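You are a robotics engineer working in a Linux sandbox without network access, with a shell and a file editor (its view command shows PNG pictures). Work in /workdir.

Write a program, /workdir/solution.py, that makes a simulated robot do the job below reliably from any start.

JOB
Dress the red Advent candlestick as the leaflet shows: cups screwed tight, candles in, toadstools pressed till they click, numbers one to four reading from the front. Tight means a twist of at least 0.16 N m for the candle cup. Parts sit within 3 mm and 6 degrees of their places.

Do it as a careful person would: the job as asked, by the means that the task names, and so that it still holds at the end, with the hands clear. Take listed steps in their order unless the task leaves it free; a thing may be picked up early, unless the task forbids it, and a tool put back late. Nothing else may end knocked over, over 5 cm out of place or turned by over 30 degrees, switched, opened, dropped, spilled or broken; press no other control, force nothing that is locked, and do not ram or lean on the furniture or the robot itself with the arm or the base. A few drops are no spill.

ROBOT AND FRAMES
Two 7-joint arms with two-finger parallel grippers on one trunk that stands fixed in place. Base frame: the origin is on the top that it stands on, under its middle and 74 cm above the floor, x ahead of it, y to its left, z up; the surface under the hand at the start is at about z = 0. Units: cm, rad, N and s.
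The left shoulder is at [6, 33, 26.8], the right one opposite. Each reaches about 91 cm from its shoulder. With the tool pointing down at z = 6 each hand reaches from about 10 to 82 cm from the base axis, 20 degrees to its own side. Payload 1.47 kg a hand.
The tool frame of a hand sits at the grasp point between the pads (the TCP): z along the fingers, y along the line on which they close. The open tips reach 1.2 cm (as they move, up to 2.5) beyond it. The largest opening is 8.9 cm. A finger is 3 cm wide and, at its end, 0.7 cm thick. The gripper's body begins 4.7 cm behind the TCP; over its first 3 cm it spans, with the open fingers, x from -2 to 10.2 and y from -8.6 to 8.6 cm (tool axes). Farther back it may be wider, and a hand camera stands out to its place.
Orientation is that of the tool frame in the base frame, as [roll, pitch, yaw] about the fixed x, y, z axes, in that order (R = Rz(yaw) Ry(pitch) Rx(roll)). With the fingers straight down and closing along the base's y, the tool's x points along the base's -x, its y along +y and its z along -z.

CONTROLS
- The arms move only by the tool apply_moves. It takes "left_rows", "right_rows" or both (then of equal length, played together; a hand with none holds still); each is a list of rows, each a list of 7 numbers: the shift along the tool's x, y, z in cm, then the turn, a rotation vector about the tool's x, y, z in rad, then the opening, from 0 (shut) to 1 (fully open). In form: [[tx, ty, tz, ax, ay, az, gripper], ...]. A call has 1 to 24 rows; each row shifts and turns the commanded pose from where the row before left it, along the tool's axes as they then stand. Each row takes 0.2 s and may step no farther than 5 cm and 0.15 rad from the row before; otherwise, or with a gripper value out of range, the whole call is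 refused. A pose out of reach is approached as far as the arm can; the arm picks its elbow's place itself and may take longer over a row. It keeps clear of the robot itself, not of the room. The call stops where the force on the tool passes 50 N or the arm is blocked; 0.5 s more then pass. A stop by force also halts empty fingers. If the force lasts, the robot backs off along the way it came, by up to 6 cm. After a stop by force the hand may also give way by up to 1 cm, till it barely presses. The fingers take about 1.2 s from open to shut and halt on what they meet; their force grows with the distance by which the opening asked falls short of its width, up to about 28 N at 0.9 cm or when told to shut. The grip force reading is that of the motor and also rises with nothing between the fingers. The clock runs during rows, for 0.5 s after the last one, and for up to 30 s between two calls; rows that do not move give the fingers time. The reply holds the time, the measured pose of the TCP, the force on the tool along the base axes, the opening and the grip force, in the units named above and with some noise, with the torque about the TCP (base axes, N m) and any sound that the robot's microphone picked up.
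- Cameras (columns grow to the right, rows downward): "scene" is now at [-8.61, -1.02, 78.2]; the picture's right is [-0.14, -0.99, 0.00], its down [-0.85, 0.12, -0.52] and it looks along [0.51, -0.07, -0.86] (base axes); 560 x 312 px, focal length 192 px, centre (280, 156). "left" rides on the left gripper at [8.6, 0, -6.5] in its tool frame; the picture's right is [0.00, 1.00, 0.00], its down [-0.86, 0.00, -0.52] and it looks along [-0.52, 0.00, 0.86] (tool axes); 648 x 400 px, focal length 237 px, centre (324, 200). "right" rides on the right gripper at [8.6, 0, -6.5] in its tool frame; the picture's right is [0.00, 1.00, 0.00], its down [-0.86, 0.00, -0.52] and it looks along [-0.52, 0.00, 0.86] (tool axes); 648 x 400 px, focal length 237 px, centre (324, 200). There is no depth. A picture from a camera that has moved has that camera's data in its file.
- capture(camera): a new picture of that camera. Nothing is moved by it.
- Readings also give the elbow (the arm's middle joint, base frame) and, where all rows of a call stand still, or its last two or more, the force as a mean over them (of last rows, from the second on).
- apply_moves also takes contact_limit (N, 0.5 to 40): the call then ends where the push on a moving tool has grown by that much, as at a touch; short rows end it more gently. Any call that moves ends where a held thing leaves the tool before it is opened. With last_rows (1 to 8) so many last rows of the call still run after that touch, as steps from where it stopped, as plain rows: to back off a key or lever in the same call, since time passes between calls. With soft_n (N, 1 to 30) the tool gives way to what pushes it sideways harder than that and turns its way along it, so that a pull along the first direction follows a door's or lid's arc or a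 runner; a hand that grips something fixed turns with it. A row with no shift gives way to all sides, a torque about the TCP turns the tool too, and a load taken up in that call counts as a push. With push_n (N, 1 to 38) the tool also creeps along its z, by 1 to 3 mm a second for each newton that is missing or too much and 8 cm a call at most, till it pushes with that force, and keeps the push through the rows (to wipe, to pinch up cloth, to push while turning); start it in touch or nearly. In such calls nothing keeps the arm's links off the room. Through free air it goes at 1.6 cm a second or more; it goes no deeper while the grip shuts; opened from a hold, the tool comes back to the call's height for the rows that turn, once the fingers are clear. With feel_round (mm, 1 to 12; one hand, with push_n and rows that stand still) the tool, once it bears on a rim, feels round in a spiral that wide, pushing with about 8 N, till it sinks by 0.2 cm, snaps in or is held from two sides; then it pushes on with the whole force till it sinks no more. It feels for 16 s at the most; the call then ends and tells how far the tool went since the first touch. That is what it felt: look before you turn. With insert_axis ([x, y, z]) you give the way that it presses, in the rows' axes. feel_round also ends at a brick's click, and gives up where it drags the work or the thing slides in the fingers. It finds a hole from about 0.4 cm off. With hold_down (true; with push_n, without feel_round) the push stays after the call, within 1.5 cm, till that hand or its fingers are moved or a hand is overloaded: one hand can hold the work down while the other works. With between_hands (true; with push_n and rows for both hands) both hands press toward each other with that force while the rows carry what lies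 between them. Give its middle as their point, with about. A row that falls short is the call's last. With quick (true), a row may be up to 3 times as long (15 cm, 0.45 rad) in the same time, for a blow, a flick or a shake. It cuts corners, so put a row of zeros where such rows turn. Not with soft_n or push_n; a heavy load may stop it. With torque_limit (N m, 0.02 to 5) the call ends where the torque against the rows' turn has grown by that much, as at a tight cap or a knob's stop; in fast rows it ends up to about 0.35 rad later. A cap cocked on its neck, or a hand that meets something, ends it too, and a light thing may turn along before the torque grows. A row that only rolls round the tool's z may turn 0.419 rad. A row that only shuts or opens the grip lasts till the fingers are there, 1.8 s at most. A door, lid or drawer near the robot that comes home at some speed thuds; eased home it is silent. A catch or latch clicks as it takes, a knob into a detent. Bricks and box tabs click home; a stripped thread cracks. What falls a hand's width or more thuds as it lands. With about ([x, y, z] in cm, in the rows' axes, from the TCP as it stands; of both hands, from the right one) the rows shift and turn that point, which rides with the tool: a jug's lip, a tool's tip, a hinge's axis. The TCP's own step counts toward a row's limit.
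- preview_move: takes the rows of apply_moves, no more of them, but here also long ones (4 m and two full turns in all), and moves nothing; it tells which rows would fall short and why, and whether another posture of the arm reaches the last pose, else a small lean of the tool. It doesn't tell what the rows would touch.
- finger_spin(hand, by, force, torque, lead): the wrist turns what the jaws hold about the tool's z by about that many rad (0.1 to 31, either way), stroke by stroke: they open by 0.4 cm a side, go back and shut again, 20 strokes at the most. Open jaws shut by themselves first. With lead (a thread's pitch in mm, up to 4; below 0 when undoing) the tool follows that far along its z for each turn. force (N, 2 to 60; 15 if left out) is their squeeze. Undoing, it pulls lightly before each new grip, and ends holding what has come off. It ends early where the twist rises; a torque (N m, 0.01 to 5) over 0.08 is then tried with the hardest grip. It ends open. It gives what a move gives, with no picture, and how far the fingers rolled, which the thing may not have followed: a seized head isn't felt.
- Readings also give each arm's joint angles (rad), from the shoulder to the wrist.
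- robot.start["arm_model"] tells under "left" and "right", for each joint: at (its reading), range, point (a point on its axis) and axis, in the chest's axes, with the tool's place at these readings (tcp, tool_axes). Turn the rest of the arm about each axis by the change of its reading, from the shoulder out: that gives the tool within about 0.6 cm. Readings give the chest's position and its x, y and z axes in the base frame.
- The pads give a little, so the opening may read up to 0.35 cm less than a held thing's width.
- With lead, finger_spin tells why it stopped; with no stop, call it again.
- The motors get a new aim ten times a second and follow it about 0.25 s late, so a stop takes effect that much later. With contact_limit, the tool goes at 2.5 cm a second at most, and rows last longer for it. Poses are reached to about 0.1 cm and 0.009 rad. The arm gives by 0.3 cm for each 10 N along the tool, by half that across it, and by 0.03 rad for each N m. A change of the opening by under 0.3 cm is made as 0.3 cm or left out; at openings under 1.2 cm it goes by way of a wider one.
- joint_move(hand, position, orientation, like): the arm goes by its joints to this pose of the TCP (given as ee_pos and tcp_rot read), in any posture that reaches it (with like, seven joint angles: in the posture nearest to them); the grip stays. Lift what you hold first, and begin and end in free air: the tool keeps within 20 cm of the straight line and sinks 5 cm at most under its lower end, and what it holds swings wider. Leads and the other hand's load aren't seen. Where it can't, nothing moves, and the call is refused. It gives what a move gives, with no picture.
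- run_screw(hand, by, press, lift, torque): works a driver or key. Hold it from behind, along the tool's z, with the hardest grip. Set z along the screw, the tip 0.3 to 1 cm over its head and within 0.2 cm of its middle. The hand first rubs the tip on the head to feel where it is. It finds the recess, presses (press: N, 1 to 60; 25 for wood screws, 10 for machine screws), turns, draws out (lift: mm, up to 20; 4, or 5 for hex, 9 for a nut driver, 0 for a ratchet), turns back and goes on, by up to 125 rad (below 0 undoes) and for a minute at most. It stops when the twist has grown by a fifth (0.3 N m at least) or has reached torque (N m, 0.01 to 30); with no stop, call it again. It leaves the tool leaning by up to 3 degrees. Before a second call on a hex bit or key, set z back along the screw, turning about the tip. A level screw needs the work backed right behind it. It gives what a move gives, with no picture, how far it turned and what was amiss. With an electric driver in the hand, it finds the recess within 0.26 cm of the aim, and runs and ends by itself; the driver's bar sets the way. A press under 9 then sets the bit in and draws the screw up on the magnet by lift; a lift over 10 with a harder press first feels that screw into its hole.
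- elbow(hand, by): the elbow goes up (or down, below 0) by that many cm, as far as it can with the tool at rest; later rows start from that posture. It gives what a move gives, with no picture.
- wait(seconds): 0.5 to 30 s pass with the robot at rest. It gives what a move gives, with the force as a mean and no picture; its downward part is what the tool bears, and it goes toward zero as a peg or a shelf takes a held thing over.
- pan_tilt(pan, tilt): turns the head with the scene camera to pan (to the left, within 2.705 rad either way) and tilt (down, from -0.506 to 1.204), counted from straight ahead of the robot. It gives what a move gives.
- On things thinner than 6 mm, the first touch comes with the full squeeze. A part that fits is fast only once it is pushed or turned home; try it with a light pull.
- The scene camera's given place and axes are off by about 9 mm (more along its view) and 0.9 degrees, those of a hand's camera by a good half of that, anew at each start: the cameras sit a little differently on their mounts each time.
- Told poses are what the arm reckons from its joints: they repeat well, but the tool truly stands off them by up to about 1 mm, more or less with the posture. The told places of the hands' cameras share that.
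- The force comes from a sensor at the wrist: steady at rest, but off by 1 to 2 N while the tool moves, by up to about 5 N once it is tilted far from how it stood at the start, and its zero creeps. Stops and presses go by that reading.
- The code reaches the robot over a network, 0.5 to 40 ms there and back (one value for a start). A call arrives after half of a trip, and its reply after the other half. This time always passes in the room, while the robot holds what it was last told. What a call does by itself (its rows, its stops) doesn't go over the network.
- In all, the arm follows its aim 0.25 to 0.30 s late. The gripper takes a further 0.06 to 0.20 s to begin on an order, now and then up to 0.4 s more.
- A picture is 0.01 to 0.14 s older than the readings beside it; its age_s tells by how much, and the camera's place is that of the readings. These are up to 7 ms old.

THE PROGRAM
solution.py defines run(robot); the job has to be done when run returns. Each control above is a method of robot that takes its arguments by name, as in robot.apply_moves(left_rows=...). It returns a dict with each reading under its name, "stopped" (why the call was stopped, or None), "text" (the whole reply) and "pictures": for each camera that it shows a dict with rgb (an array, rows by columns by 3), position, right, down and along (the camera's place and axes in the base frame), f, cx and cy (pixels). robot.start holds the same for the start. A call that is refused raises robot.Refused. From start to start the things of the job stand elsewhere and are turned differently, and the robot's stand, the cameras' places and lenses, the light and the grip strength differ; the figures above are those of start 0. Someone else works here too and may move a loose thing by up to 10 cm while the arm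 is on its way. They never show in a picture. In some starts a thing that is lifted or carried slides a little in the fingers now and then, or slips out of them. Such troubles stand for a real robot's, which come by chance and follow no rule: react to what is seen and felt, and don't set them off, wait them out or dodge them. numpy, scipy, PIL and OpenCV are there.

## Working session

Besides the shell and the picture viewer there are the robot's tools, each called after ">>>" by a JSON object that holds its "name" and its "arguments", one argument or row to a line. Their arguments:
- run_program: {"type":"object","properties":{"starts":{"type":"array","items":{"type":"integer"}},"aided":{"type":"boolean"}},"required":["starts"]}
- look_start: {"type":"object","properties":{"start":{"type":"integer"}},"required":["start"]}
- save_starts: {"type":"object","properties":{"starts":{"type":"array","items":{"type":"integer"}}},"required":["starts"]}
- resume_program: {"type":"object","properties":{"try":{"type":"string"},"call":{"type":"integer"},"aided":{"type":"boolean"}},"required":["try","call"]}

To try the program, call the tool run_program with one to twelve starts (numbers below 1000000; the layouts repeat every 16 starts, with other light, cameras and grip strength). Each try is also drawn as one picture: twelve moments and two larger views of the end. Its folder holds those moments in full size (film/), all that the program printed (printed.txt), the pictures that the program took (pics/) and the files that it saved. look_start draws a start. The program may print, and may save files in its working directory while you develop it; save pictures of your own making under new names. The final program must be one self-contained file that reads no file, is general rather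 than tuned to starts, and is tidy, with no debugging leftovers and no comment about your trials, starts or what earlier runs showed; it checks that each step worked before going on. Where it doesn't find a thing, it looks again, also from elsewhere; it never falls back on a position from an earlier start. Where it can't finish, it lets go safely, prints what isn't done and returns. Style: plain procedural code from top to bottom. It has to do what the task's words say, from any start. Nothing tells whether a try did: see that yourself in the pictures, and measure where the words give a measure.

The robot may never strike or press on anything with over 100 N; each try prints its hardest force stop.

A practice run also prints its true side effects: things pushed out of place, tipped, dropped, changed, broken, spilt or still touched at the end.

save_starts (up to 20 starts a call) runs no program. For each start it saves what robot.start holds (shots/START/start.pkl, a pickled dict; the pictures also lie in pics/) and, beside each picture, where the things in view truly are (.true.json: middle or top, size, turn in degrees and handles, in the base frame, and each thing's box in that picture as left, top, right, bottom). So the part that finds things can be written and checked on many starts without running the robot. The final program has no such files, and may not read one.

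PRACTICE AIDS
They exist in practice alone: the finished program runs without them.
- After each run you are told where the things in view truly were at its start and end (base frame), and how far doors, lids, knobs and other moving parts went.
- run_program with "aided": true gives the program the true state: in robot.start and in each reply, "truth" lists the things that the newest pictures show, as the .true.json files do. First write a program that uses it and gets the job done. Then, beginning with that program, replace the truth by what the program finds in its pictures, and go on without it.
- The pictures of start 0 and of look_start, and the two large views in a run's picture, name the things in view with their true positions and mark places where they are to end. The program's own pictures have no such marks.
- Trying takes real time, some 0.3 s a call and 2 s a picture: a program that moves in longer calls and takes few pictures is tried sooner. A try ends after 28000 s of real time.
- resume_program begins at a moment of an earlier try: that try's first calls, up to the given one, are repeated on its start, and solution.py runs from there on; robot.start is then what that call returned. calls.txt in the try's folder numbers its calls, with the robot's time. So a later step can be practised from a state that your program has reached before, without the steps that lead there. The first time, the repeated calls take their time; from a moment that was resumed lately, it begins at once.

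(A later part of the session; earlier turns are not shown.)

View /workdir/runs/042_start137/film.png

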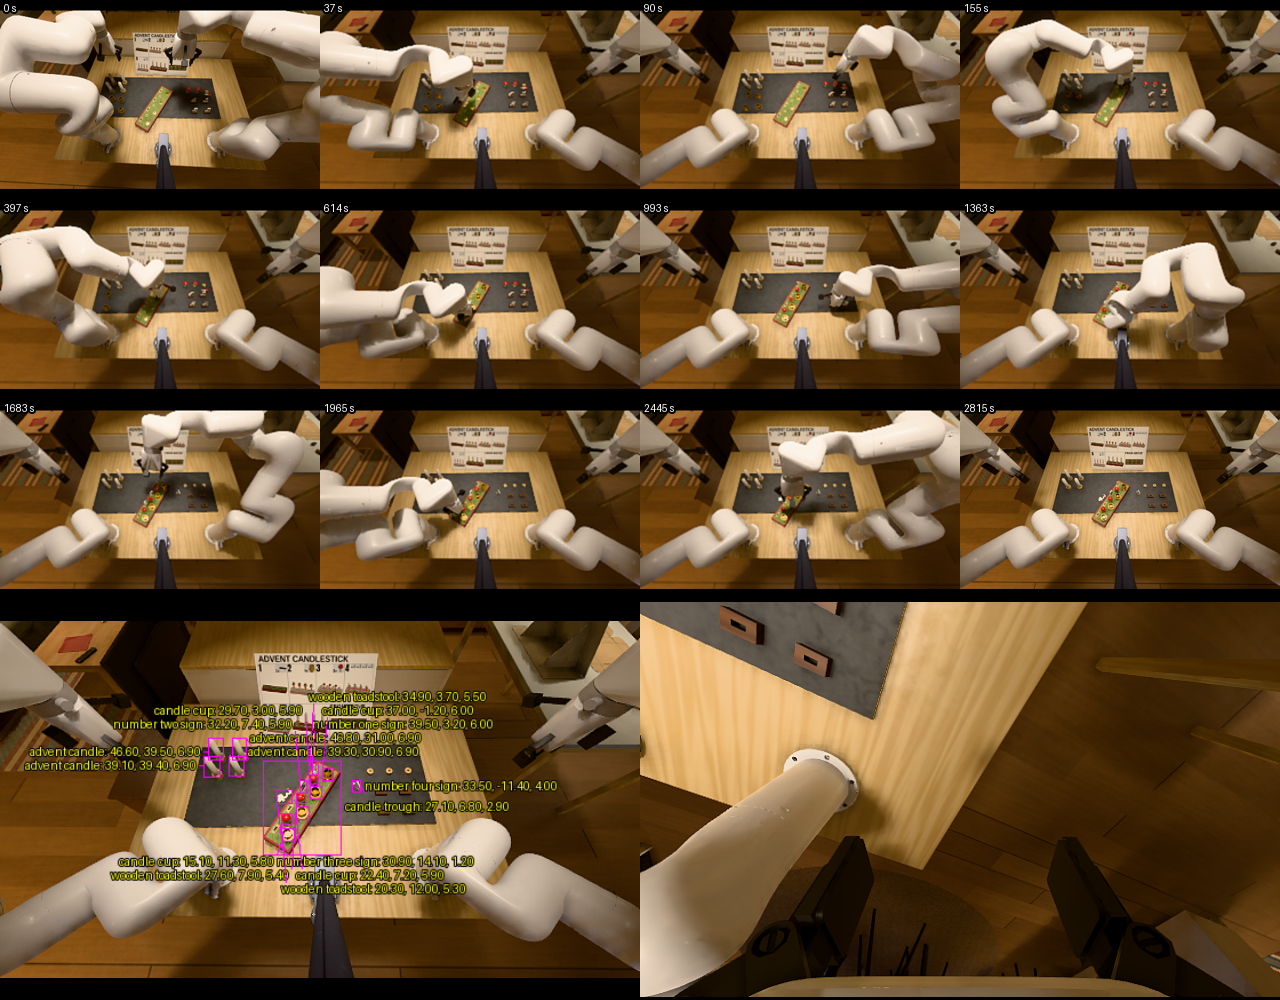

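```bash
cd /workdir; ls runs/042_start137/pics | grep png | wc -l; ls runs/042_start137/pics | grep png | tr '\n' ' '; head -5 runs/042_start137/calls.txt; cat runs/042_start137/pics/$(ls runs/042_start137/pics | grep json | tail -1) | head -40 | tr -d ' \n'; cat src/3_see.py src/4_spot.py
```

```text
235
000_left.png 000_right.png 000_scene.png 012_scene.png 017_left.png 021_left.png 026_left.png 031_left.png 036_left.png 040_left.png 045_left.png 050_left.png 058_right.png 062_right.png 067_right.png 071_right.png 076_right.png 081_right.png 086_right.png 090_right.png 099_left.png 1000_right.png 1004_right.png 1052_right.png 1056_right.png 1060_right.png 1064_right.png 1071_left.png 1085_left.png 112_left.png 1176_left.png 121_left.png 1258_left.png 1350_left.png 1354_left.png 1358_left.png 1362_left.png 1370_right.png 1374_right.png 1378_right.png 1382_right.png 1389_left.png 1393_left.png 1397_left.png 1401_left.png 1408_right.png 1412_right.png 1416_right.png 1420_right.png 1424_right.png 1428_right.png 1432_right.png 1436_right.png 1444_left.png 1448_left.png 144_left.png 1452_left.png 1456_left.png 1463_right.png 1467_right.png 1471_right.png 1475_right.png 1482_left.png 1486_left.png 1490_left.png 1494_left.png 1498_left.png 1502_left.png 1506_left.png 1510_left.png 1514_left.png 1522_right.png 1526_right.png 1530_right.png 1534_right.png 1541_left.png 1545_left.png 1549_left.png 1553_left.png 1560_right.png 1564_right.png 1568_right.png 1572_right.png 1576_right.png 157_left.png 1580_right.png 1584_right.png 1588_right.png 164_left.png 1656_right.png 1660_right.png 1664_right.png 1668_right.png 1675_left.png 1679_left.png 1683_left.png 1687_left.png 1694_right.png 1698_right.png 1702_right.png 1706_right.png 1710_right.png 1714_right.png 1718_right.png 1722_right.png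 1730_left.png 1736_left.png 1740_left.png 1744_left.png 1751_right.png 1755_right.png 1759_right.png 1763_right.png 1810_right.png 1814_right.png 1818_right.png 1822_right.png 1829_left.png 1833_left.png 1837_left.png 1841_left.png 1848_right.png 1852_right.png 1856_right.png 1860_right.png 1865_right.png 1869_right.png 1873_right.png 1877_right.png 187_left.png 1944_right.png 1948_right.png 1952_right.png 1956_right.png 1963_left.png 1967_left.png 1971_left.png 1975_left.png 1981_left.png 199_left.png 206_left.png 225_left.png 240_left.png 253_left.png 278_right.png 290_right.png 316_right.png 320_right.png 334_right.png 354_right.png 359_right.png 363_right.png 367_right.png 372_right.png 376_right.png 380_right.png 391_right.png 425_right.png 429_right.png 444_right.png 469_right.png 473_right.png 488_right.png 509_right.png 513_right.png 527_right.png 536_right.png 541_right.png 557_right.png 561_right.png 565_right.png 569_right.png 573_right.png 588_right.png 593_right.png 597_right.png 601_right.png 605_right.png 620_right.png 624_right.png 628_right.png 632_right.png 637_right.png 663_right.png 667_right.png 671_right.png 675_right.png 679_right.png 710_right.png 714_right.png 718_right.png 722_right.png 726_right.png 748_right.png 752_right.png 756_right.png 760_right.png 764_right.png 768_right.png 772_right.png 776_right.png 783_left.png 788_left.png 792_left.png 796_left.png 803_right.png 807_right.png 811_right.png 815_right.png 819_right.png 823_right.png 827_right.png 831_right.png 899_right.png 903_right.png 907_right.png 911_right.png 918_left.png 922_left.png 926_left.png 930_left.png 937_right.png 941_right.png 945_right.png 949_right.png 953_right.png 958_right.png 962_right.png 966_right.png 973_left.png 977_left.png 981_left.png 985_left.png 992_right.png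 996_right.png 1 0.0 s preview_move
2 5.4 s apply_moves
3 7.3 s apply_moves
4 9.2 s joint_move
5 9.3 s preview_move
{"position":[27.14,-15.02,27.72],"right":[0.9077,-0.4196,0.0011],"down":[-0.3874,-0.837,0.3865],"along":[-0.1613,-0.3512,-0.9223],"f":236.7,"cx":324.0,"cy":200.0,"age_s":0.043}

# ---------------------------------------------------------------- pictures

def view_of(picture, name):
    """A picture with its field of edges: their doubled direction, at a length that stays below 1."""
    rgb = picture["rgb"].astype(np.float32)
    told = np.eye(4)
    told[:3] = np.column_stack([picture[key] for key in ("right", "down", "along", "position")])
    light = np.log(cv2.GaussianBlur(rgb, (0, 0), 0.7) + 14)
    slope = (cv2.Sobel(light, -1, 1, 0) + 1j * cv2.Sobel(light, -1, 0, 1)) / 8
    doubled = (slope ** 2).sum(2)
    doubled /= abs(doubled) + 0.045 ** 2
    return {"camera": name, "told": told, "f": picture["f"], "centre": np.array([picture["cx"], picture["cy"]]) - 0.5,
            "rgb": rgb, "field": np.dstack([doubled.real, doubled.imag]).astype(np.float32),
            "open": np.ones(rgb.shape[:2], np.float32), "blurred": {}}


def without(view, clouds):
    """The view with the patches left out that these clouds of points cover."""
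    free = np.ones_like(view["open"])
    for points in clouds:
        cv2.fillConvexPoly(free, cv2.convexHull(np.int32(project(view, points).clip(-3000, 3000))), 0)
    free = cv2.erode(free, np.ones((5, 5)))
    return {**view, "open": view["open"] * free, "field": view["field"] * free[..., None], "blurred": {}}


def camera(view):
    return view["told"] @ state["mount"][view["camera"]]


def project(view, points):
    local = carry(inverse(camera(view)), points)
    return view["f"] * local[..., :2] / np.maximum(local[..., 2:], 0.5) + view["centre"]


def sample(image, pixels):
    if not pixels.size:
        return np.zeros(pixels.shape[:2] + image.shape[2:], image.dtype)
    return cv2.remap(image, pixels.astype(np.float32), None, cv2.INTER_LINEAR)


# ---------------------------------------------------------------- matching outlines

def over(name, half, points):
    return (abs(carry(inverse(state[name]), points)[..., :2]) < half).all(-1)


def ground(points):
    """The height of the table, the board or the trough under these points."""
    moss = points[..., 2] - carry(inverse(state["trough"]), points)[..., 2]
    return np.where(over("trough", TROUGH_HALF, points), moss, BOARD_TOP * over("board", BOARD_HALF, points))


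def hidden_below(kind, pose):
    """The height up to which a standing part is hidden by its holder or by the trough."""
    if kind not in PARTS or not upright(pose):
        return -np.inf
    return max(BOARD_TOP + PARTS[kind]["holder"], ground(pose[:3, 3])) - 0.05


def outline(kind, pose, view):
    """The points of a thing that show as edges, and the direction across the edge at each."""
    shape, eye = SHAPES[kind], carry(inverse(pose), camera(view)[:3, 3])
    points = shape["edges"]
    across = unit(np.cross(eye - points, shape["tangents"]))
    if "skin" in shape:
        grazing = abs((unit(eye - shape["skin"]) * shape["normals"]).sum(1)) < 0.066
        points, across = np.r_[points, shape["skin"][grazing]], np.r_[across, shape["normals"][grazing]]
    shown = carry(pose, points)[:, 2] > hidden_below(kind, pose)
    if "section" in shape:
        x, y, z = (points[:, None] + unit(eye - points)[:, None] * np.geomspace(0.12, 6, 30)[:, None]).T
        x, y = (np.hypot(x, y), 0) if "skin" in shape else (x, y)
        solid = sample(shape["section"], on_stencil(np.dstack([x, z]))) & (abs(y) < shape.get("half", 1) - 0.02)
        shown &= ~solid.any(0)
    return carry(pose, points[shown]), across[shown] @ pose[:3, :3].T


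def agreement(kind, pose, views, shifts, blur, least_seen=None):
    """For each shift of the pose, the share of the outline that lies along edges in the pictures."""
    total, seen = np.zeros(len(shifts)), np.zeros(len(shifts))
    for view in views:
        points, across = outline(kind, shifted(pose, shifts.mean(0)), view)
        if not len(points):
            continue
        if blur not in view["blurred"]:
            view["blurred"][blur] = np.dstack([cv2.GaussianBlur(view["field"], (0, 0), blur), view["open"]])
        pick = slice(None, None, 1 + int(len(points) * blur / 120))
        found = sample(view["blurred"][blur], project(view, points[pick] + (shifts - shifts.mean(0))[:, None]))
        x, y = unit(across[pick] @ camera(view)[:3, :2]).T
        total += (found[..., 0] * (x * x - y * y) + found[..., 1] * 2 * x * y).mean(1)
        seen += found[..., 2].mean(1)
    return total / np.maximum(seen, (least_seen or (0.35 if kind == "trough" else 0.55)) * len(views))


def match(kind, pose, views, least_seen=None):
    return agreement(kind, pose, views, np.zeros((1, 3)), 0.5, least_seen)[0]


def best_shift(kind, poses, views, shifts, blur=1.5):
    scores = np.array([agreement(kind, pose, views, shifts, blur) for pose in poses])
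    which, where = np.unravel_index(scores.argmax(), scores.shape)
    return shifted(poses[which], shifts[where])


def gaps(kind, pose, view, reach):
    """Outline points that have an edge within reach pixels: place, pixels per cm of shift, and gap in pixels."""
    points, across = outline(kind, pose, view)
    eye = camera(view)
    flat = across @ eye[:3, :2]
    steps = np.arange(-reach - 1.5, reach + 1.51, 0.25)
    pixels = project(view, points)[:, None] + steps[:, None] * unit(flat)[:, None]
    colours = sample(view["rgb"], pixels)
    change = gaussian_filter1d(colours, 2.5, axis=1, order=1) * 4 / (colours.mean((1, 2), keepdims=True) + 12)
    change = change[..., 1] - change[..., 0] if kind == "trough" else np.linalg.norm(change, axis=2)
    before, here, after = change[:, 5:-7], change[:, 6:-6], change[:, 7:-5]
    peaks = np.where((here >= before) & (here > after), here, 0) / (1 + (steps[6:-6] / reach) ** 2)
    rows, best = np.arange(len(points)), peaks.argmax(1)
    a, b, c = before[rows, best], here[rows, best], after[rows, best]
    gap = steps[6:-6][best] + 0.125 * (a - c) / np.minimum(a - 2 * b + c, -1e-6)
    good = (peaks[rows, best] > 0.035) & (sample(view["open"], pixels).min(1) > 0.99)
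    scale = view["f"] / np.maximum((points - eye[:3, 3]) @ eye[:3, 2], 0.5) / np.linalg.norm(flat, axis=1)
    return points[good], (across * scale[:, None])[good], gap[good]


def slopes(points, across, pivot):
    """How the gaps change with a shift and a turn about the pivot, in the pivot's axes."""
    return np.column_stack([across @ pivot[:3, :3], np.cross(points - pivot[:3, 3], across) @ pivot[:3, :3]])


def solve(slope, gap, reach, drift, spread):
    """A robust least squares step; drift is the way gone so far and spread what is likely of it."""
    step, firmness = np.zeros(len(spread)), 1 / np.maximum(spread, 1e-5) ** 2
    for _ in range(4):
        weighted = slope.T / (1 + ((gap - slope @ step) / max(0.45, reach / 4)) ** 2)
        step = np.linalg.solve(weighted @ slope + np.diag(firmness), weighted @ gap - firmness * drift)
    return step


def refine(kind, pose, views, spread, reaches=(3, 2, 1.5, 1.5), pivot=None):
    """Fits the pose to the pictures; spread tells how far it may shift along and turn about the pivot's axes."""
    drift = np.zeros(6)
    pivot = frame(middle(kind, pose)) if pivot is None else pivot
    for reach in reaches:
        points, across, gap = (np.concatenate(a) for a in zip(*[gaps(kind, pose, v, reach) for v in views]))
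        step = solve(slopes(points, across, pivot), gap, reach, drift, np.array(spread))
        pose, drift = pivot @ frame(step[:3], step[3:]) @ inverse(pivot) @ pose, drift + step
    return pose


# ---------------------------------------------------------------- finding the trough and the board

def trough_in(view):
    poses = [frame([34, 0, BOARD_TOP + TROUGH_HEIGHT], a * UP) for a in np.radians(np.arange(0, 360, 3))]
    return best_shift("trough", poses, [view], grid(24, 0.8))


def board_in(view, trough):
    poses = [frame([*trough[:2, 3], BOARD_TOP], a * UP) for a in np.radians(np.arange(-10, 10.1, 1))]
    return best_shift("board", poses, [view], grid(28, 0.7))


def trough_near(rough, view, reach, degrees, depths=(0,)):
    """The trough's pose in one picture: within reach of the rough one, turned by one of the degrees."""
    poses = [shifted(rough, depth * camera(view)[:3, 2]) @ frame(turn=angle * UP)
             for angle in np.radians(degrees) for depth in depths]
    pose = best_shift("trough", poses, [view], grid(reach, 0.3), 2.5)
    return refine("trough", pose, [view], [2, 2, 2, 0.1, 0.1, 0.1], (8, 6, 4, 3, 2, 1.5))


def height_over_board(trough):
    """How far the trough's bottom, where it is over the board, would hang above it."""
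    bottom = carry(inverse(state["board"]) @ trough, lattice(np.linspace(-17, 17, 35), range(-5, 6), [-TROUGH_HEIGHT]))
    over = (abs(bottom[:, :2]) < BOARD_HALF).all(1)
    return bottom[over, 2].min() if over.any() else bottom[:, 2].min() + BOARD_TOP


def calibrate(hand, views, rough):
    """Finds the trough, and how the hand's camera sits on its mount, in pictures taken from several sides."""
    either_way = [a + half for a in range(-4, 5, 2) for half in (0, 180)]
    fits = [(trough_near(rough, view, 4.5, either_way, np.arange(-3, 3.1)), view) for view in views]
    pose = max(fits, key=lambda fit: match("trough", fit[0], [fit[1]]))[0]
    marks = []
    for fit, view in fits:
        if match("trough", fit, [view]) > 0.6 and fit[:3, 0] @ pose[:3, 0] > 0:
            points, across, gap = gaps("trough", fit, view, 2)
            ray = unit(points + across * (gap / (across ** 2).sum(1))[:, None] - camera(view)[:3, 3])
            plane = unit(across - ray * (across * ray).sum(1, keepdims=True))
            marks.append((view, carry(inverse(fit), points), plane @ camera(view)[:3, :3]))
    if len(marks) < 3:
        return None
    drift, spread = np.zeros(12), np.array([5, 5, 0.002, 0.1, 0.1, 0.5, 1, 1, 1, 0.02, 0.02, 0.02])
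    for reach in (30, 8, 2, 2, 2, 2):
        pose = raised(pose, -height_over_board(pose))
        rows, gap = [], []
        for view, local, plane in marks:
            eye, points = camera(view), carry(pose, local)
            across = plane @ eye[:3, :3].T * view["f"] / np.linalg.norm(points - eye[:3, 3], axis=1, keepdims=True)
            rows.append(np.column_stack([slopes(points, across, pose), -slopes(points, across, eye)]))
            gap.append(((eye[:3, 3] - points) * across).sum(1))
        step = solve(np.concatenate(rows), np.concatenate(gap), reach, drift, spread)
        pose, drift = pose @ frame(step[:3], step[3:6]), drift + step
        state["mount"][hand] = state["mount"][hand] @ frame(step[6:9], step[9:])
    return pose


# ---------------------------------------------------------------- finding the parts

def attitudes(kind, lying):
    """Poses in which a thing can rest on level ground, with its middle over the origin."""
    headings = np.arange(0, 360 if lying else 180 if kind == "block" else 1, 10 if kind in NUMBERS else 15)
    standing = [(0, 0), (180, 0)] if kind in ("cup", "toadstool") else [(0, 0)]
    for tilt in PARTS[kind]["tilts"] if lying else standing:
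        for heading in headings:
            pose = frame(turn=np.radians(heading) * UP) @ frame(turn=np.radians([*tilt, 0]))
            foot = PARTS[kind]["foot"] if kind in PARTS and not lying else 0
            yield shifted(pose, [*-middle(kind, pose)[:2], foot - bulk(kind, pose)[:, 2].min()])


def fitted(kind, pose, views, reach=0.8):
    """A thing near this pose, fitted to the pictures. Of two like outlines, one on its head is the less likely."""
    turn = 0.3 if "half" in SHAPES[kind] else 0
    spread = [0.5, 0.5, 0.1, 0.01, 0.01, turn] if upright(pose) else [0.5, 0.5, 0.2, 0.2, 0.2, 0.3]
    pose = refine(kind, best_shift(kind, [pose], views, grid(reach, 0.2), 1.0), views, spread)
    likelihood = 0.91 if on_its_head(pose) else 1
    return {"kind": kind, "pose": pose, "match": likelihood * match(kind, pose, views), "views": views}


def colours_at(points, views):
    """The logarithms of the colours that the views show at these points."""
    found = [(view, project(view, points)[None]) for view in views]
    return np.log(6 + np.concatenate([sample(view["rgb"], at)[sample(view["open"], at) > 0.99] for view, at in found]))


def board_tints(views):
    """The logarithms of red over green and of green over blue that the views show on the board."""
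    greys = colours_at(carry(state["board"], lattice(range(-15, 16, 2), range(-41, 42, 2), [0])), views)
    return -np.median(np.diff(greys), axis=0) if len(greys) else np.zeros(2)


def right_colour(part):
    if part["kind"] not in COLOURS:
        return True
    core = lattice([-0.6, 0, 0.6], [-0.6, 0, 0.6], PARTS[part["kind"]]["waist"] + np.array([0, 0.4, 0.8]))
    tints = -np.diff(colours_at(carry(part["pose"], core), part["views"])) - board_tints(part["views"])
    low, high, share = COLOURS[part["kind"]]
    return ((tints > low) & (tints < high)).all(1).sum() > share * len(tints) / (1 + upside_down(part["pose"]))


def pale_patches(view, width):
    """Where the picture shows something of at most this width, lighter than its ground and neither red nor green."""
    light = np.log(cv2.GaussianBlur(view["rgb"], (0, 0), 0.8) + 6)
    lighter = cv2.morphologyEx(light, cv2.MORPH_TOPHAT, np.ones((width, width)))[..., 1:].max(2) > 0.3
    pale = lighter & (abs(light[..., 0] - light[..., 1] - board_tints([view])[0] - 0.13) < 0.26)
    return cv2.medianBlur(np.float32(pale), 3) * view["open"]


def paleness(kind, pose, views, shifts):
    """For each shift of the pose, the share of a fallen sign or candle that lies on pale patches. Others need none."""
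    if "pale" not in views[0]:
        return np.ones(len(shifts))
    points = carry(pose, SHAPES[kind]["core"]) + shifts[:, None]
    pale, seen = (sum(sample(view[name], project(view, points)).mean(1) for view in views) for name in ("pale", "open"))
    return pale / np.maximum(seen, (0.85 if kind in NUMBERS else 0.6) * len(views))


def clash(one, other):
    """Whether two things would take the same room."""
    a, b = (carry(part["pose"], np.outer(np.linspace(0.15, 0.85, 8), UP) * SHAPES[part["kind"]]["edges"][:, 2].max())
            for part in (one, other))
    return np.linalg.norm(a[:, None] - b, axis=2).min() < 1.1


def likely_spots(kind, views, centre):
    """Places on the ground round the centre that have edges near them in the pictures, or else the kind's colour."""
    spots = centre + grid(22, 0.4)
    spots = spots[carry(inverse(state["board"]), spots)[:, 0] < BOARD_HALF[0] - 1.5]
    for part in state["loose"] + placed_parts():
        spots = spots[np.linalg.norm((spots - middle(part["kind"], part["pose"]))[:, :2], axis=1) > 1.5]
    spots[:, 2] = ground(spots)
    hints = []
    for view in views:
        if kind == "toadstool":
            red = np.float32(view["rgb"][..., 0] > 1.3 * view["rgb"][..., 1:].sum(2) + 10)
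            busy = cv2.blur(red, (41, 41)) > 0.03
        elif kind in NUMBERS:
            busy = cv2.blur(view["pale"], (17, 17)) > 0.15
        else:
            busy = cv2.blur(np.linalg.norm(view["field"], axis=2), (21, 21)) > 0.2
        hints.append(sample(np.float32(busy), project(view, spots + 2 * UP)[None])[0])
    return spots[np.mean(hints, axis=0) > 0.45]


def sightings(kind, lying, views, centre):
    """The likeliest poses of a kind of thing round the centre."""
    if lying and "core" in SHAPES[kind]:
        views = [{**view, "pale": pale_patches(view, 21 if kind in NUMBERS else 45)} for view in views]
    poses, spots, found = list(attitudes(kind, lying)), likely_spots(kind, views, centre), []
    tiles = np.unique(spots[:, :2] // (9 if len(poses) > 1 else 4), axis=0, return_inverse=True)[1].ravel()
    scores = np.array([paleness(kind, pose, views, spots) ** 2 for pose in poses])
    scores[scores < 0.4] = 0
    for row, pose in zip(scores, poses):
        for tile in np.unique(tiles[row > 0]):
            chosen = (tiles == tile) & (row > 0)
            row[chosen] *= agreement(kind, pose, views, spots[chosen], 1.5)
    while len(found) < (25 if kind in NUMBERS else 10) and scores.max(initial=0) > 0.1:
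        which, where = np.unravel_index(scores.argmax(), scores.shape)
        found.append(fitted(kind, shifted(poses[which], spots[where]), views))
        similar = [np.linalg.norm(turn_of(inverse(poses[which]) @ pose)) < 1 for pose in poses]
        scores[np.ix_(similar, np.linalg.norm(spots - spots[where], axis=1) < 2)] = 0
    return [thing for thing in found if paleness(kind, thing["pose"], views, np.zeros((1, 3))) > 0.75]


def best_of(kinds, lying, surveys):
    found = [thing for kind in set(kinds) for survey in surveys for thing in sightings(kind, lying, **survey)]
    return sorted(found, key=lambda thing: -thing["match"])


def find_holders(surveys):
    """Finds the blocks that the signs stand in and the empty rings of the toadstools."""
    for kind, count, least in (("block", 4, 0.4), ("ring", 3, 0.55)):
        for thing in best_of([kind], False, surveys):
            place = thing["pose"][:3, 3]
            free = over("board", BOARD_HALF, place) and not over("trough", TROUGH_HALF + 1, place)
            if count and free and thing["match"] > least and not any(clash(thing, other) for other in state["holders"]):
                state["holders"].append(thing)
                count -= 1


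def missing():
    """The kinds of the parts that are neither in place nor known to lie about."""
    kinds = [job[0] for job in JOBS if job not in state["placed"]]
    for part in state["loose"]:
        kinds.remove(part["kind"])
    return kinds


def admit(parts, least):
    """Takes sightings for true that match well enough; better than that where a close look has refuted one before."""
    for part in parts:
        doubt = 0.06 * sum(other["kind"] == part["kind"] and clash(part, other) for other in state["refuted"])
        if part["match"] > least + doubt and part["kind"] in missing() and right_colour(part):
            if not any(clash(part, other) for other in state["loose"] + placed_parts()):
                state["loose"].append(part)


def empty_blocks():
    return [block for block in state["holders"]
            if block["kind"] == "block" and not any(clash(block, part) for part in state["loose"])]


def signs_in_blocks(surveys):
    """The missing signs, shared out among the blocks so that they match best in all."""
    blocks, numbers, table = empty_blocks(), [number for number in NUMBERS if number in missing()], []
    for block in blocks:
        views = min(surveys, key=lambda survey: np.linalg.norm(survey["centre"] - block["pose"][:3, 3]))["views"]
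        poses = [block["pose"] @ frame(PARTS[NUMBERS[0]]["foot"] * UP, half * UP) for half in (0, np.pi)]
        table.append([max((fitted(number, pose, views, 0) for pose in poses), key=lambda sign: sign["match"])
                      for number in numbers])
    scores = np.reshape([[sign["match"] for sign in row] for row in table], (len(blocks), len(numbers)))
    return [table[row][column] for row, column in zip(*linear_sum_assignment(-scores))]


def find_parts(surveys, lenience=0.0):
    """Adds the missing parts that the surveys show to the loose ones. Any long edge is half a lying candle."""
    admit(signs_in_blocks(surveys), 0.27 - lenience)
    admit(best_of(set(missing()) - set(NUMBERS), False, surveys), 0.5 - lenience)
    admit(best_of(set(missing()) - {"candle"}, True, surveys), 0.34 - lenience)
    admit(best_of(set(missing()) & {"candle"}, True, surveys), 0.53 - lenience)
```

```bash
cd /workdir && cat > mont.py <<'P'
import sys,cv2,numpy as np,glob
run=sys.argv[1]; ims=[]
for n in sys.argv[2:]:
    f=glob.glob(f'runs/{run}/pics/{int(n):03d}_*.png')[0]; im=cv2.imread(f); cv2.putText(im,f.split('/')[-1],(5,20),0,0.7,(0,255,255),2); ims.append(im)
while len(ims)%3: ims.append(np.zeros_like(ims[0]))
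cv2.imwrite('v/a.png',np.vstack([np.hstack(ims[i:i+3]) for i in range(0,len(ims),3)]))
P
python mont.py 042_start137 488 509 513 527 536 541 557 561 565 569 573 588; grep -n capture runs/042_start137/calls.txt | sed -n 28,75p | tr '\n' ';'
```

```text
208:208 592.7 s capture;221:221 610.6 s capture;243:243 735.2 s capture;255:255 753.1 s capture;280:280 782.0 s capture;284:284 785.9 s capture;297:297 806.5 s capture;317:317 829.5 s capture;322:322 836.9 s capture;326:326 841.8 s capture;330:330 845.8 s capture;334:334 849.9 s capture;338:338 853.9 s capture;342:342 861.8 s capture;353:353 879.5 s capture;386:386 918.2 s capture;390:390 922.3 s capture;404:404 943.0 s capture;429:429 979.3 s capture;433:433 985.2 s capture;447:447 1005.6 s capture;468:468 1039.1 s capture;472:472 1042.7 s capture;485:485 1065.8 s capture;494:494 1078.7 s capture;499:499 1088.1 s capture;514:514 1108.7 s capture;518:518 1112.8 s capture;522:522 1116.8 s capture;526:526 1120.9 s capture;530:530 1134.8 s capture;545:545 1159.1 s capture;549:549 1163.1 s capture;553:553 1167.2 s capture;557:557 1171.3 s capture;561:561 1185.4 s capture;576:576 1207.9 s capture;580:580 1211.9 s capture;584:584 1216.0 s capture;588:588 1220.0 s capture;592:592 1231.2 s capture;618:618 1257.1 s capture;622:622 1261.2 s capture;626:626 1265.2 s capture;630:630 1269.3 s capture;634:634 1281.7 s capture;664:664 1327.8 s capture;668:668 1331.9 s capture;
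```

View /workdir/v/a.png

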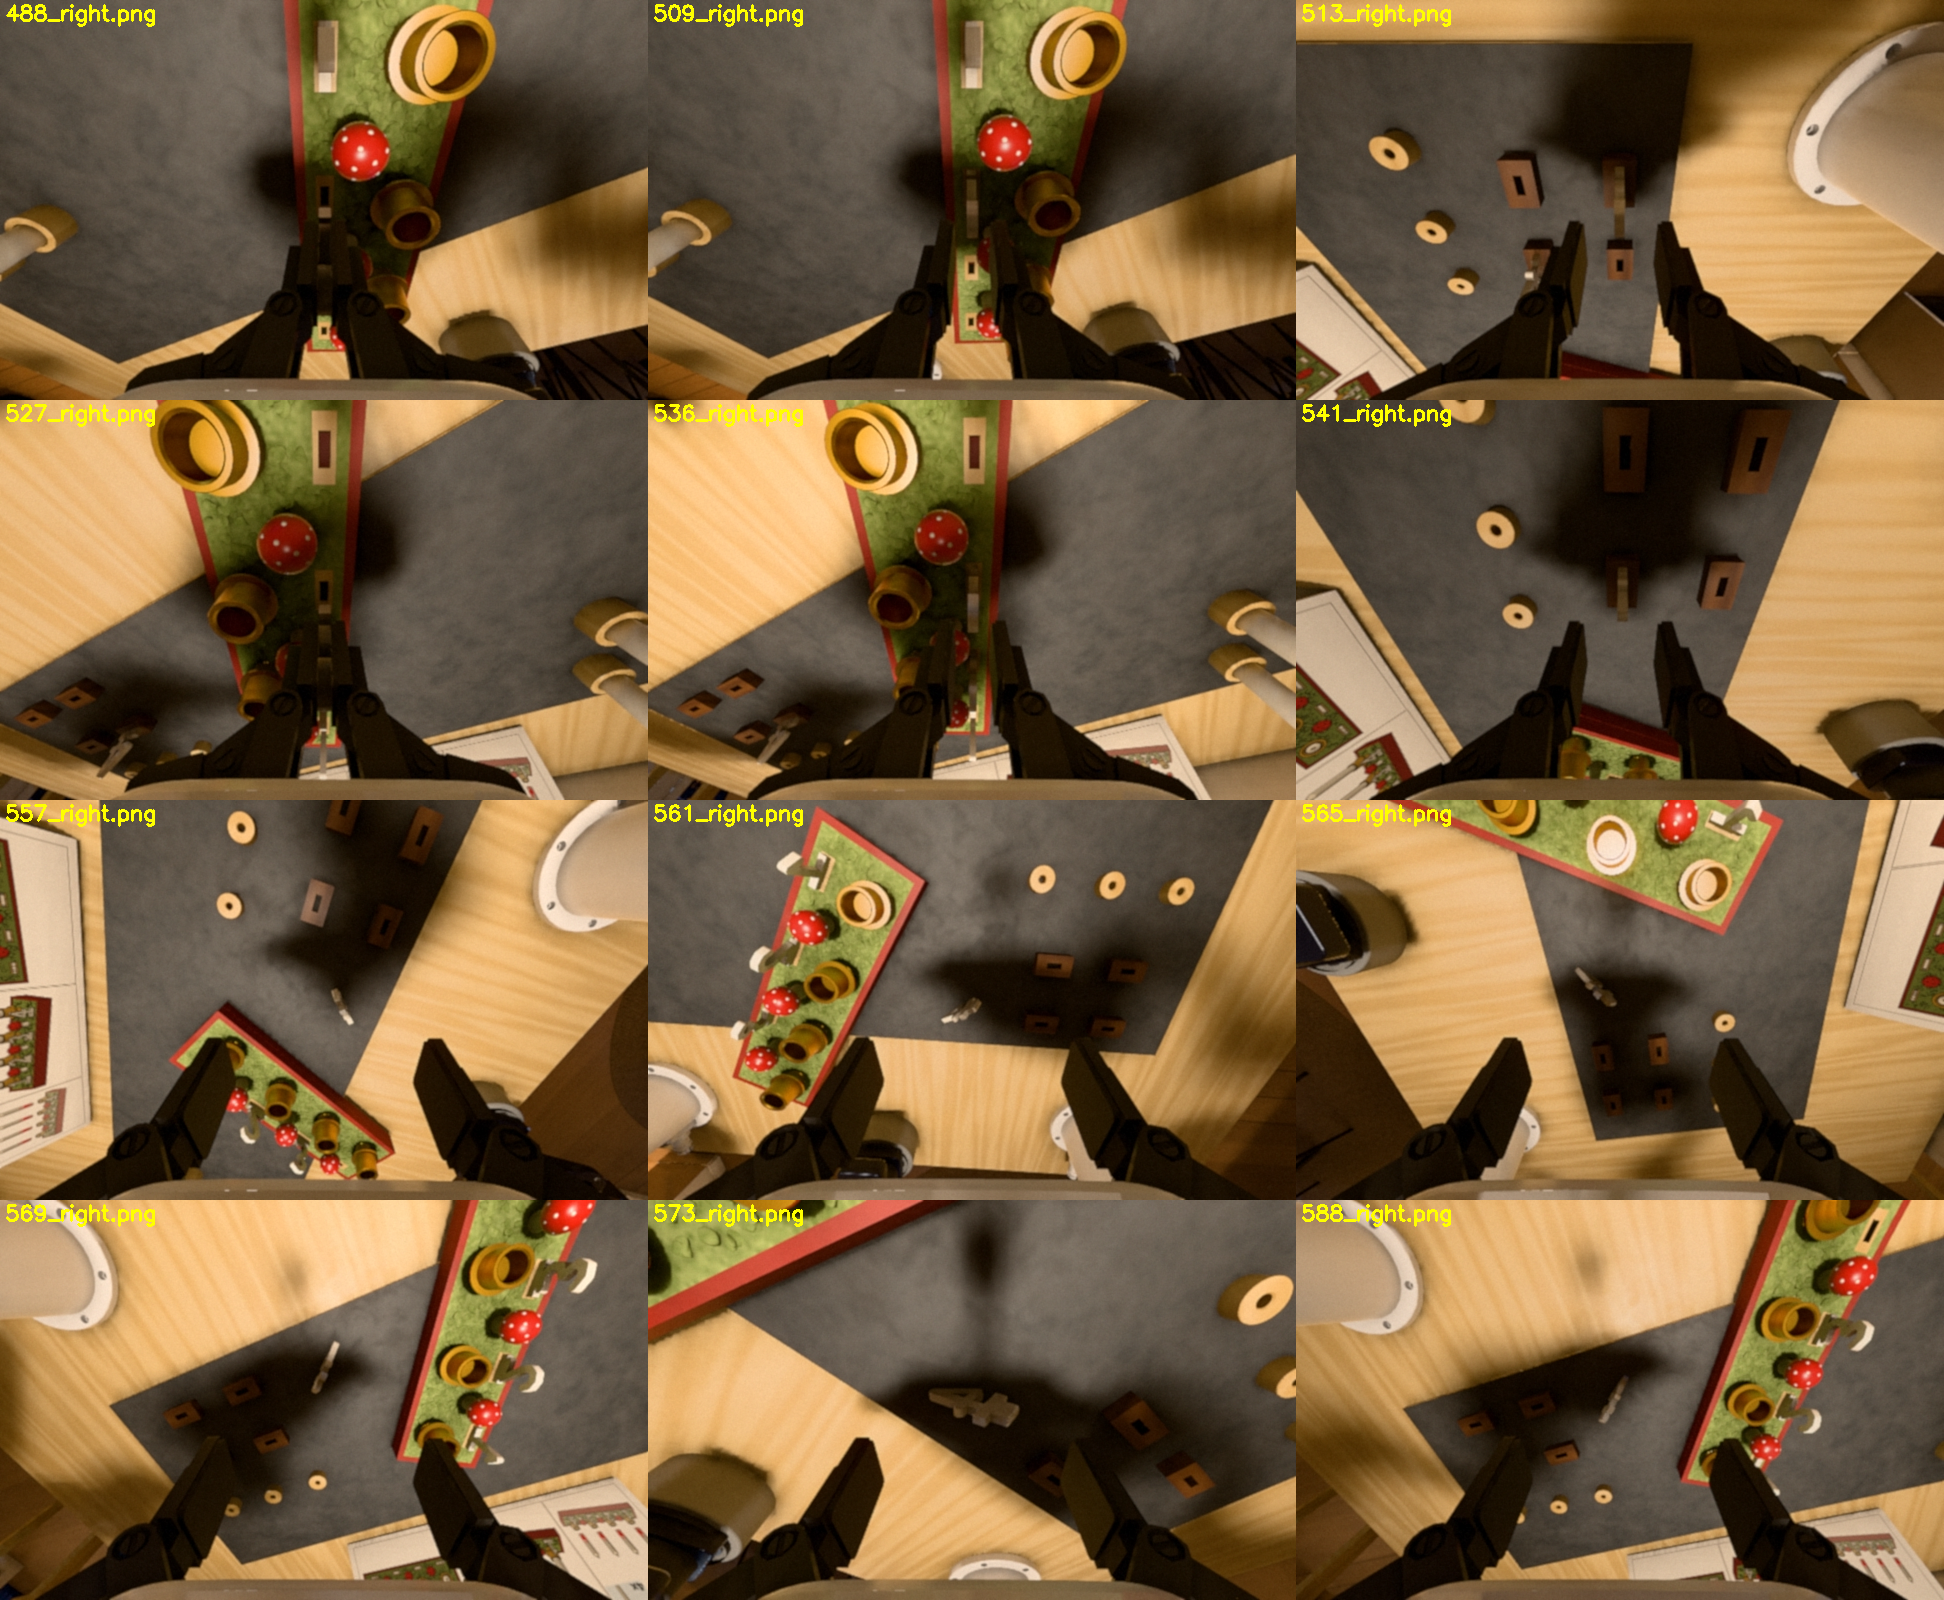

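```bash
cd /workdir && python mont.py 042_start137 605 624 637 667 679 714 726 752 756 768 772 788 && python -c "
import cv2;i=cv2.imread('v/a.png');cv2.imwrite('v/a.png',cv2.resize(i,None,fx=.8,fy=.8,interpolation=cv2.INTER_AREA))"; awk '$1>=530 && $1<=705 && $4!="preview_move"{printf "%s:%s:%s ",$1,$2,substr($4,1,4)}' runs/042_start137/calls.txt
```

```text
530:1134.8:capt 531:1136.0:appl 532:1136.9:appl 533:1140.9:appl 534:1141.8:appl 535:1144.2:appl 536:1145.3:appl 537:1147.1:appl 538:1149.2:appl 540:1152.0:appl 541:1153.3:join 543:1158.0:appl 544:1159.1:wait 545:1159.1:capt 547:1162.1:appl 548:1163.1:wait 549:1163.1:capt 551:1166.2:appl 552:1167.2:wait 553:1167.2:capt 555:1170.2:appl 556:1171.2:wait 557:1171.3:capt 559:1184.4:appl 560:1185.4:wait 561:1185.4:capt 562:1186.4:appl 563:1187.4:appl 564:1191.3:appl 565:1192.3:appl 566:1194.0:appl 567:1195.2:appl 568:1196.5:appl 569:1198.7:appl 571:1201.5:appl 572:1202.2:join 574:1206.8:appl 575:1207.8:wait 576:1207.9:capt 578:1210.9:appl 579:1211.9:wait 580:1211.9:capt 582:1214.9:appl 583:1216.0:wait 584:1216.0:capt 586:1219.0:appl 587:1220.0:wait 588:1220.0:capt 590:1230.1:appl 591:1231.1:wait 592:1231.2:capt 593:1233.0:appl 594:1233.9:appl 595:1237.8:appl 596:1238.8:appl 597:1239.7:appl 598:1241.1:appl 599:1242.2:appl 600:1244.0:appl 611:1246.3:appl 612:1250.2:appl 613:1251.3:appl 614:1253.5:appl 616:1256.0:appl 617:1257.1:wait 618:1257.1:capt 620:1260.1:appl 621:1261.1:wait 622:1261.2:capt 624:1264.2:appl 625:1265.2:wait 626:1265.2:capt 628:1268.2:appl 629:1269.2:wait 630:1269.3:capt 632:1280.6:appl 633:1281.6:wait 634:1281.7:capt 635:1283.3:appl 636:1284.2:appl 637:1285.2:appl 638:1286.1:appl 639:1287.0:appl 640:1291.2:appl 641:1292.1:appl 642:1293.8:appl 643:1294.9:appl 644:1296.6:appl 645:1298.0:appl 646:1299.1:appl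 647:1301.1:appl 653:1305.7:appl 654:1309.4:appl 655:1310.6:appl 656:1312.7:appl 658:1314.3:appl 659:1317.1:appl 660:1322.2:join 662:1326.8:appl 663:1327.8:wait 664:1327.8:capt 666:1330.8:appl 667:1331.9:wait 668:1331.9:capt 670:1334.9:appl 671:1335.9:wait 672:1336.0:capt 674:1339.0:appl 675:1340.0:wait 676:1340.0:capt 678:1352.0:appl 679:1353.0:wait 680:1353.0:capt 681:1354.6:appl 682:1355.6:appl 683:1356.5:appl 684:1360.5:appl 685:1361.4:appl 686:1362.8:appl 687:1363.9:appl 688:1365.7:appl 694:1370.1:appl 695:1374.1:appl 696:1375.2:appl 697:1377.4:appl 699:1379.8:appl 700:1380.8:wait 701:1380.8:capt 703:1383.8:appl 704:1384.8:wait 705:1384.9:capt 
```

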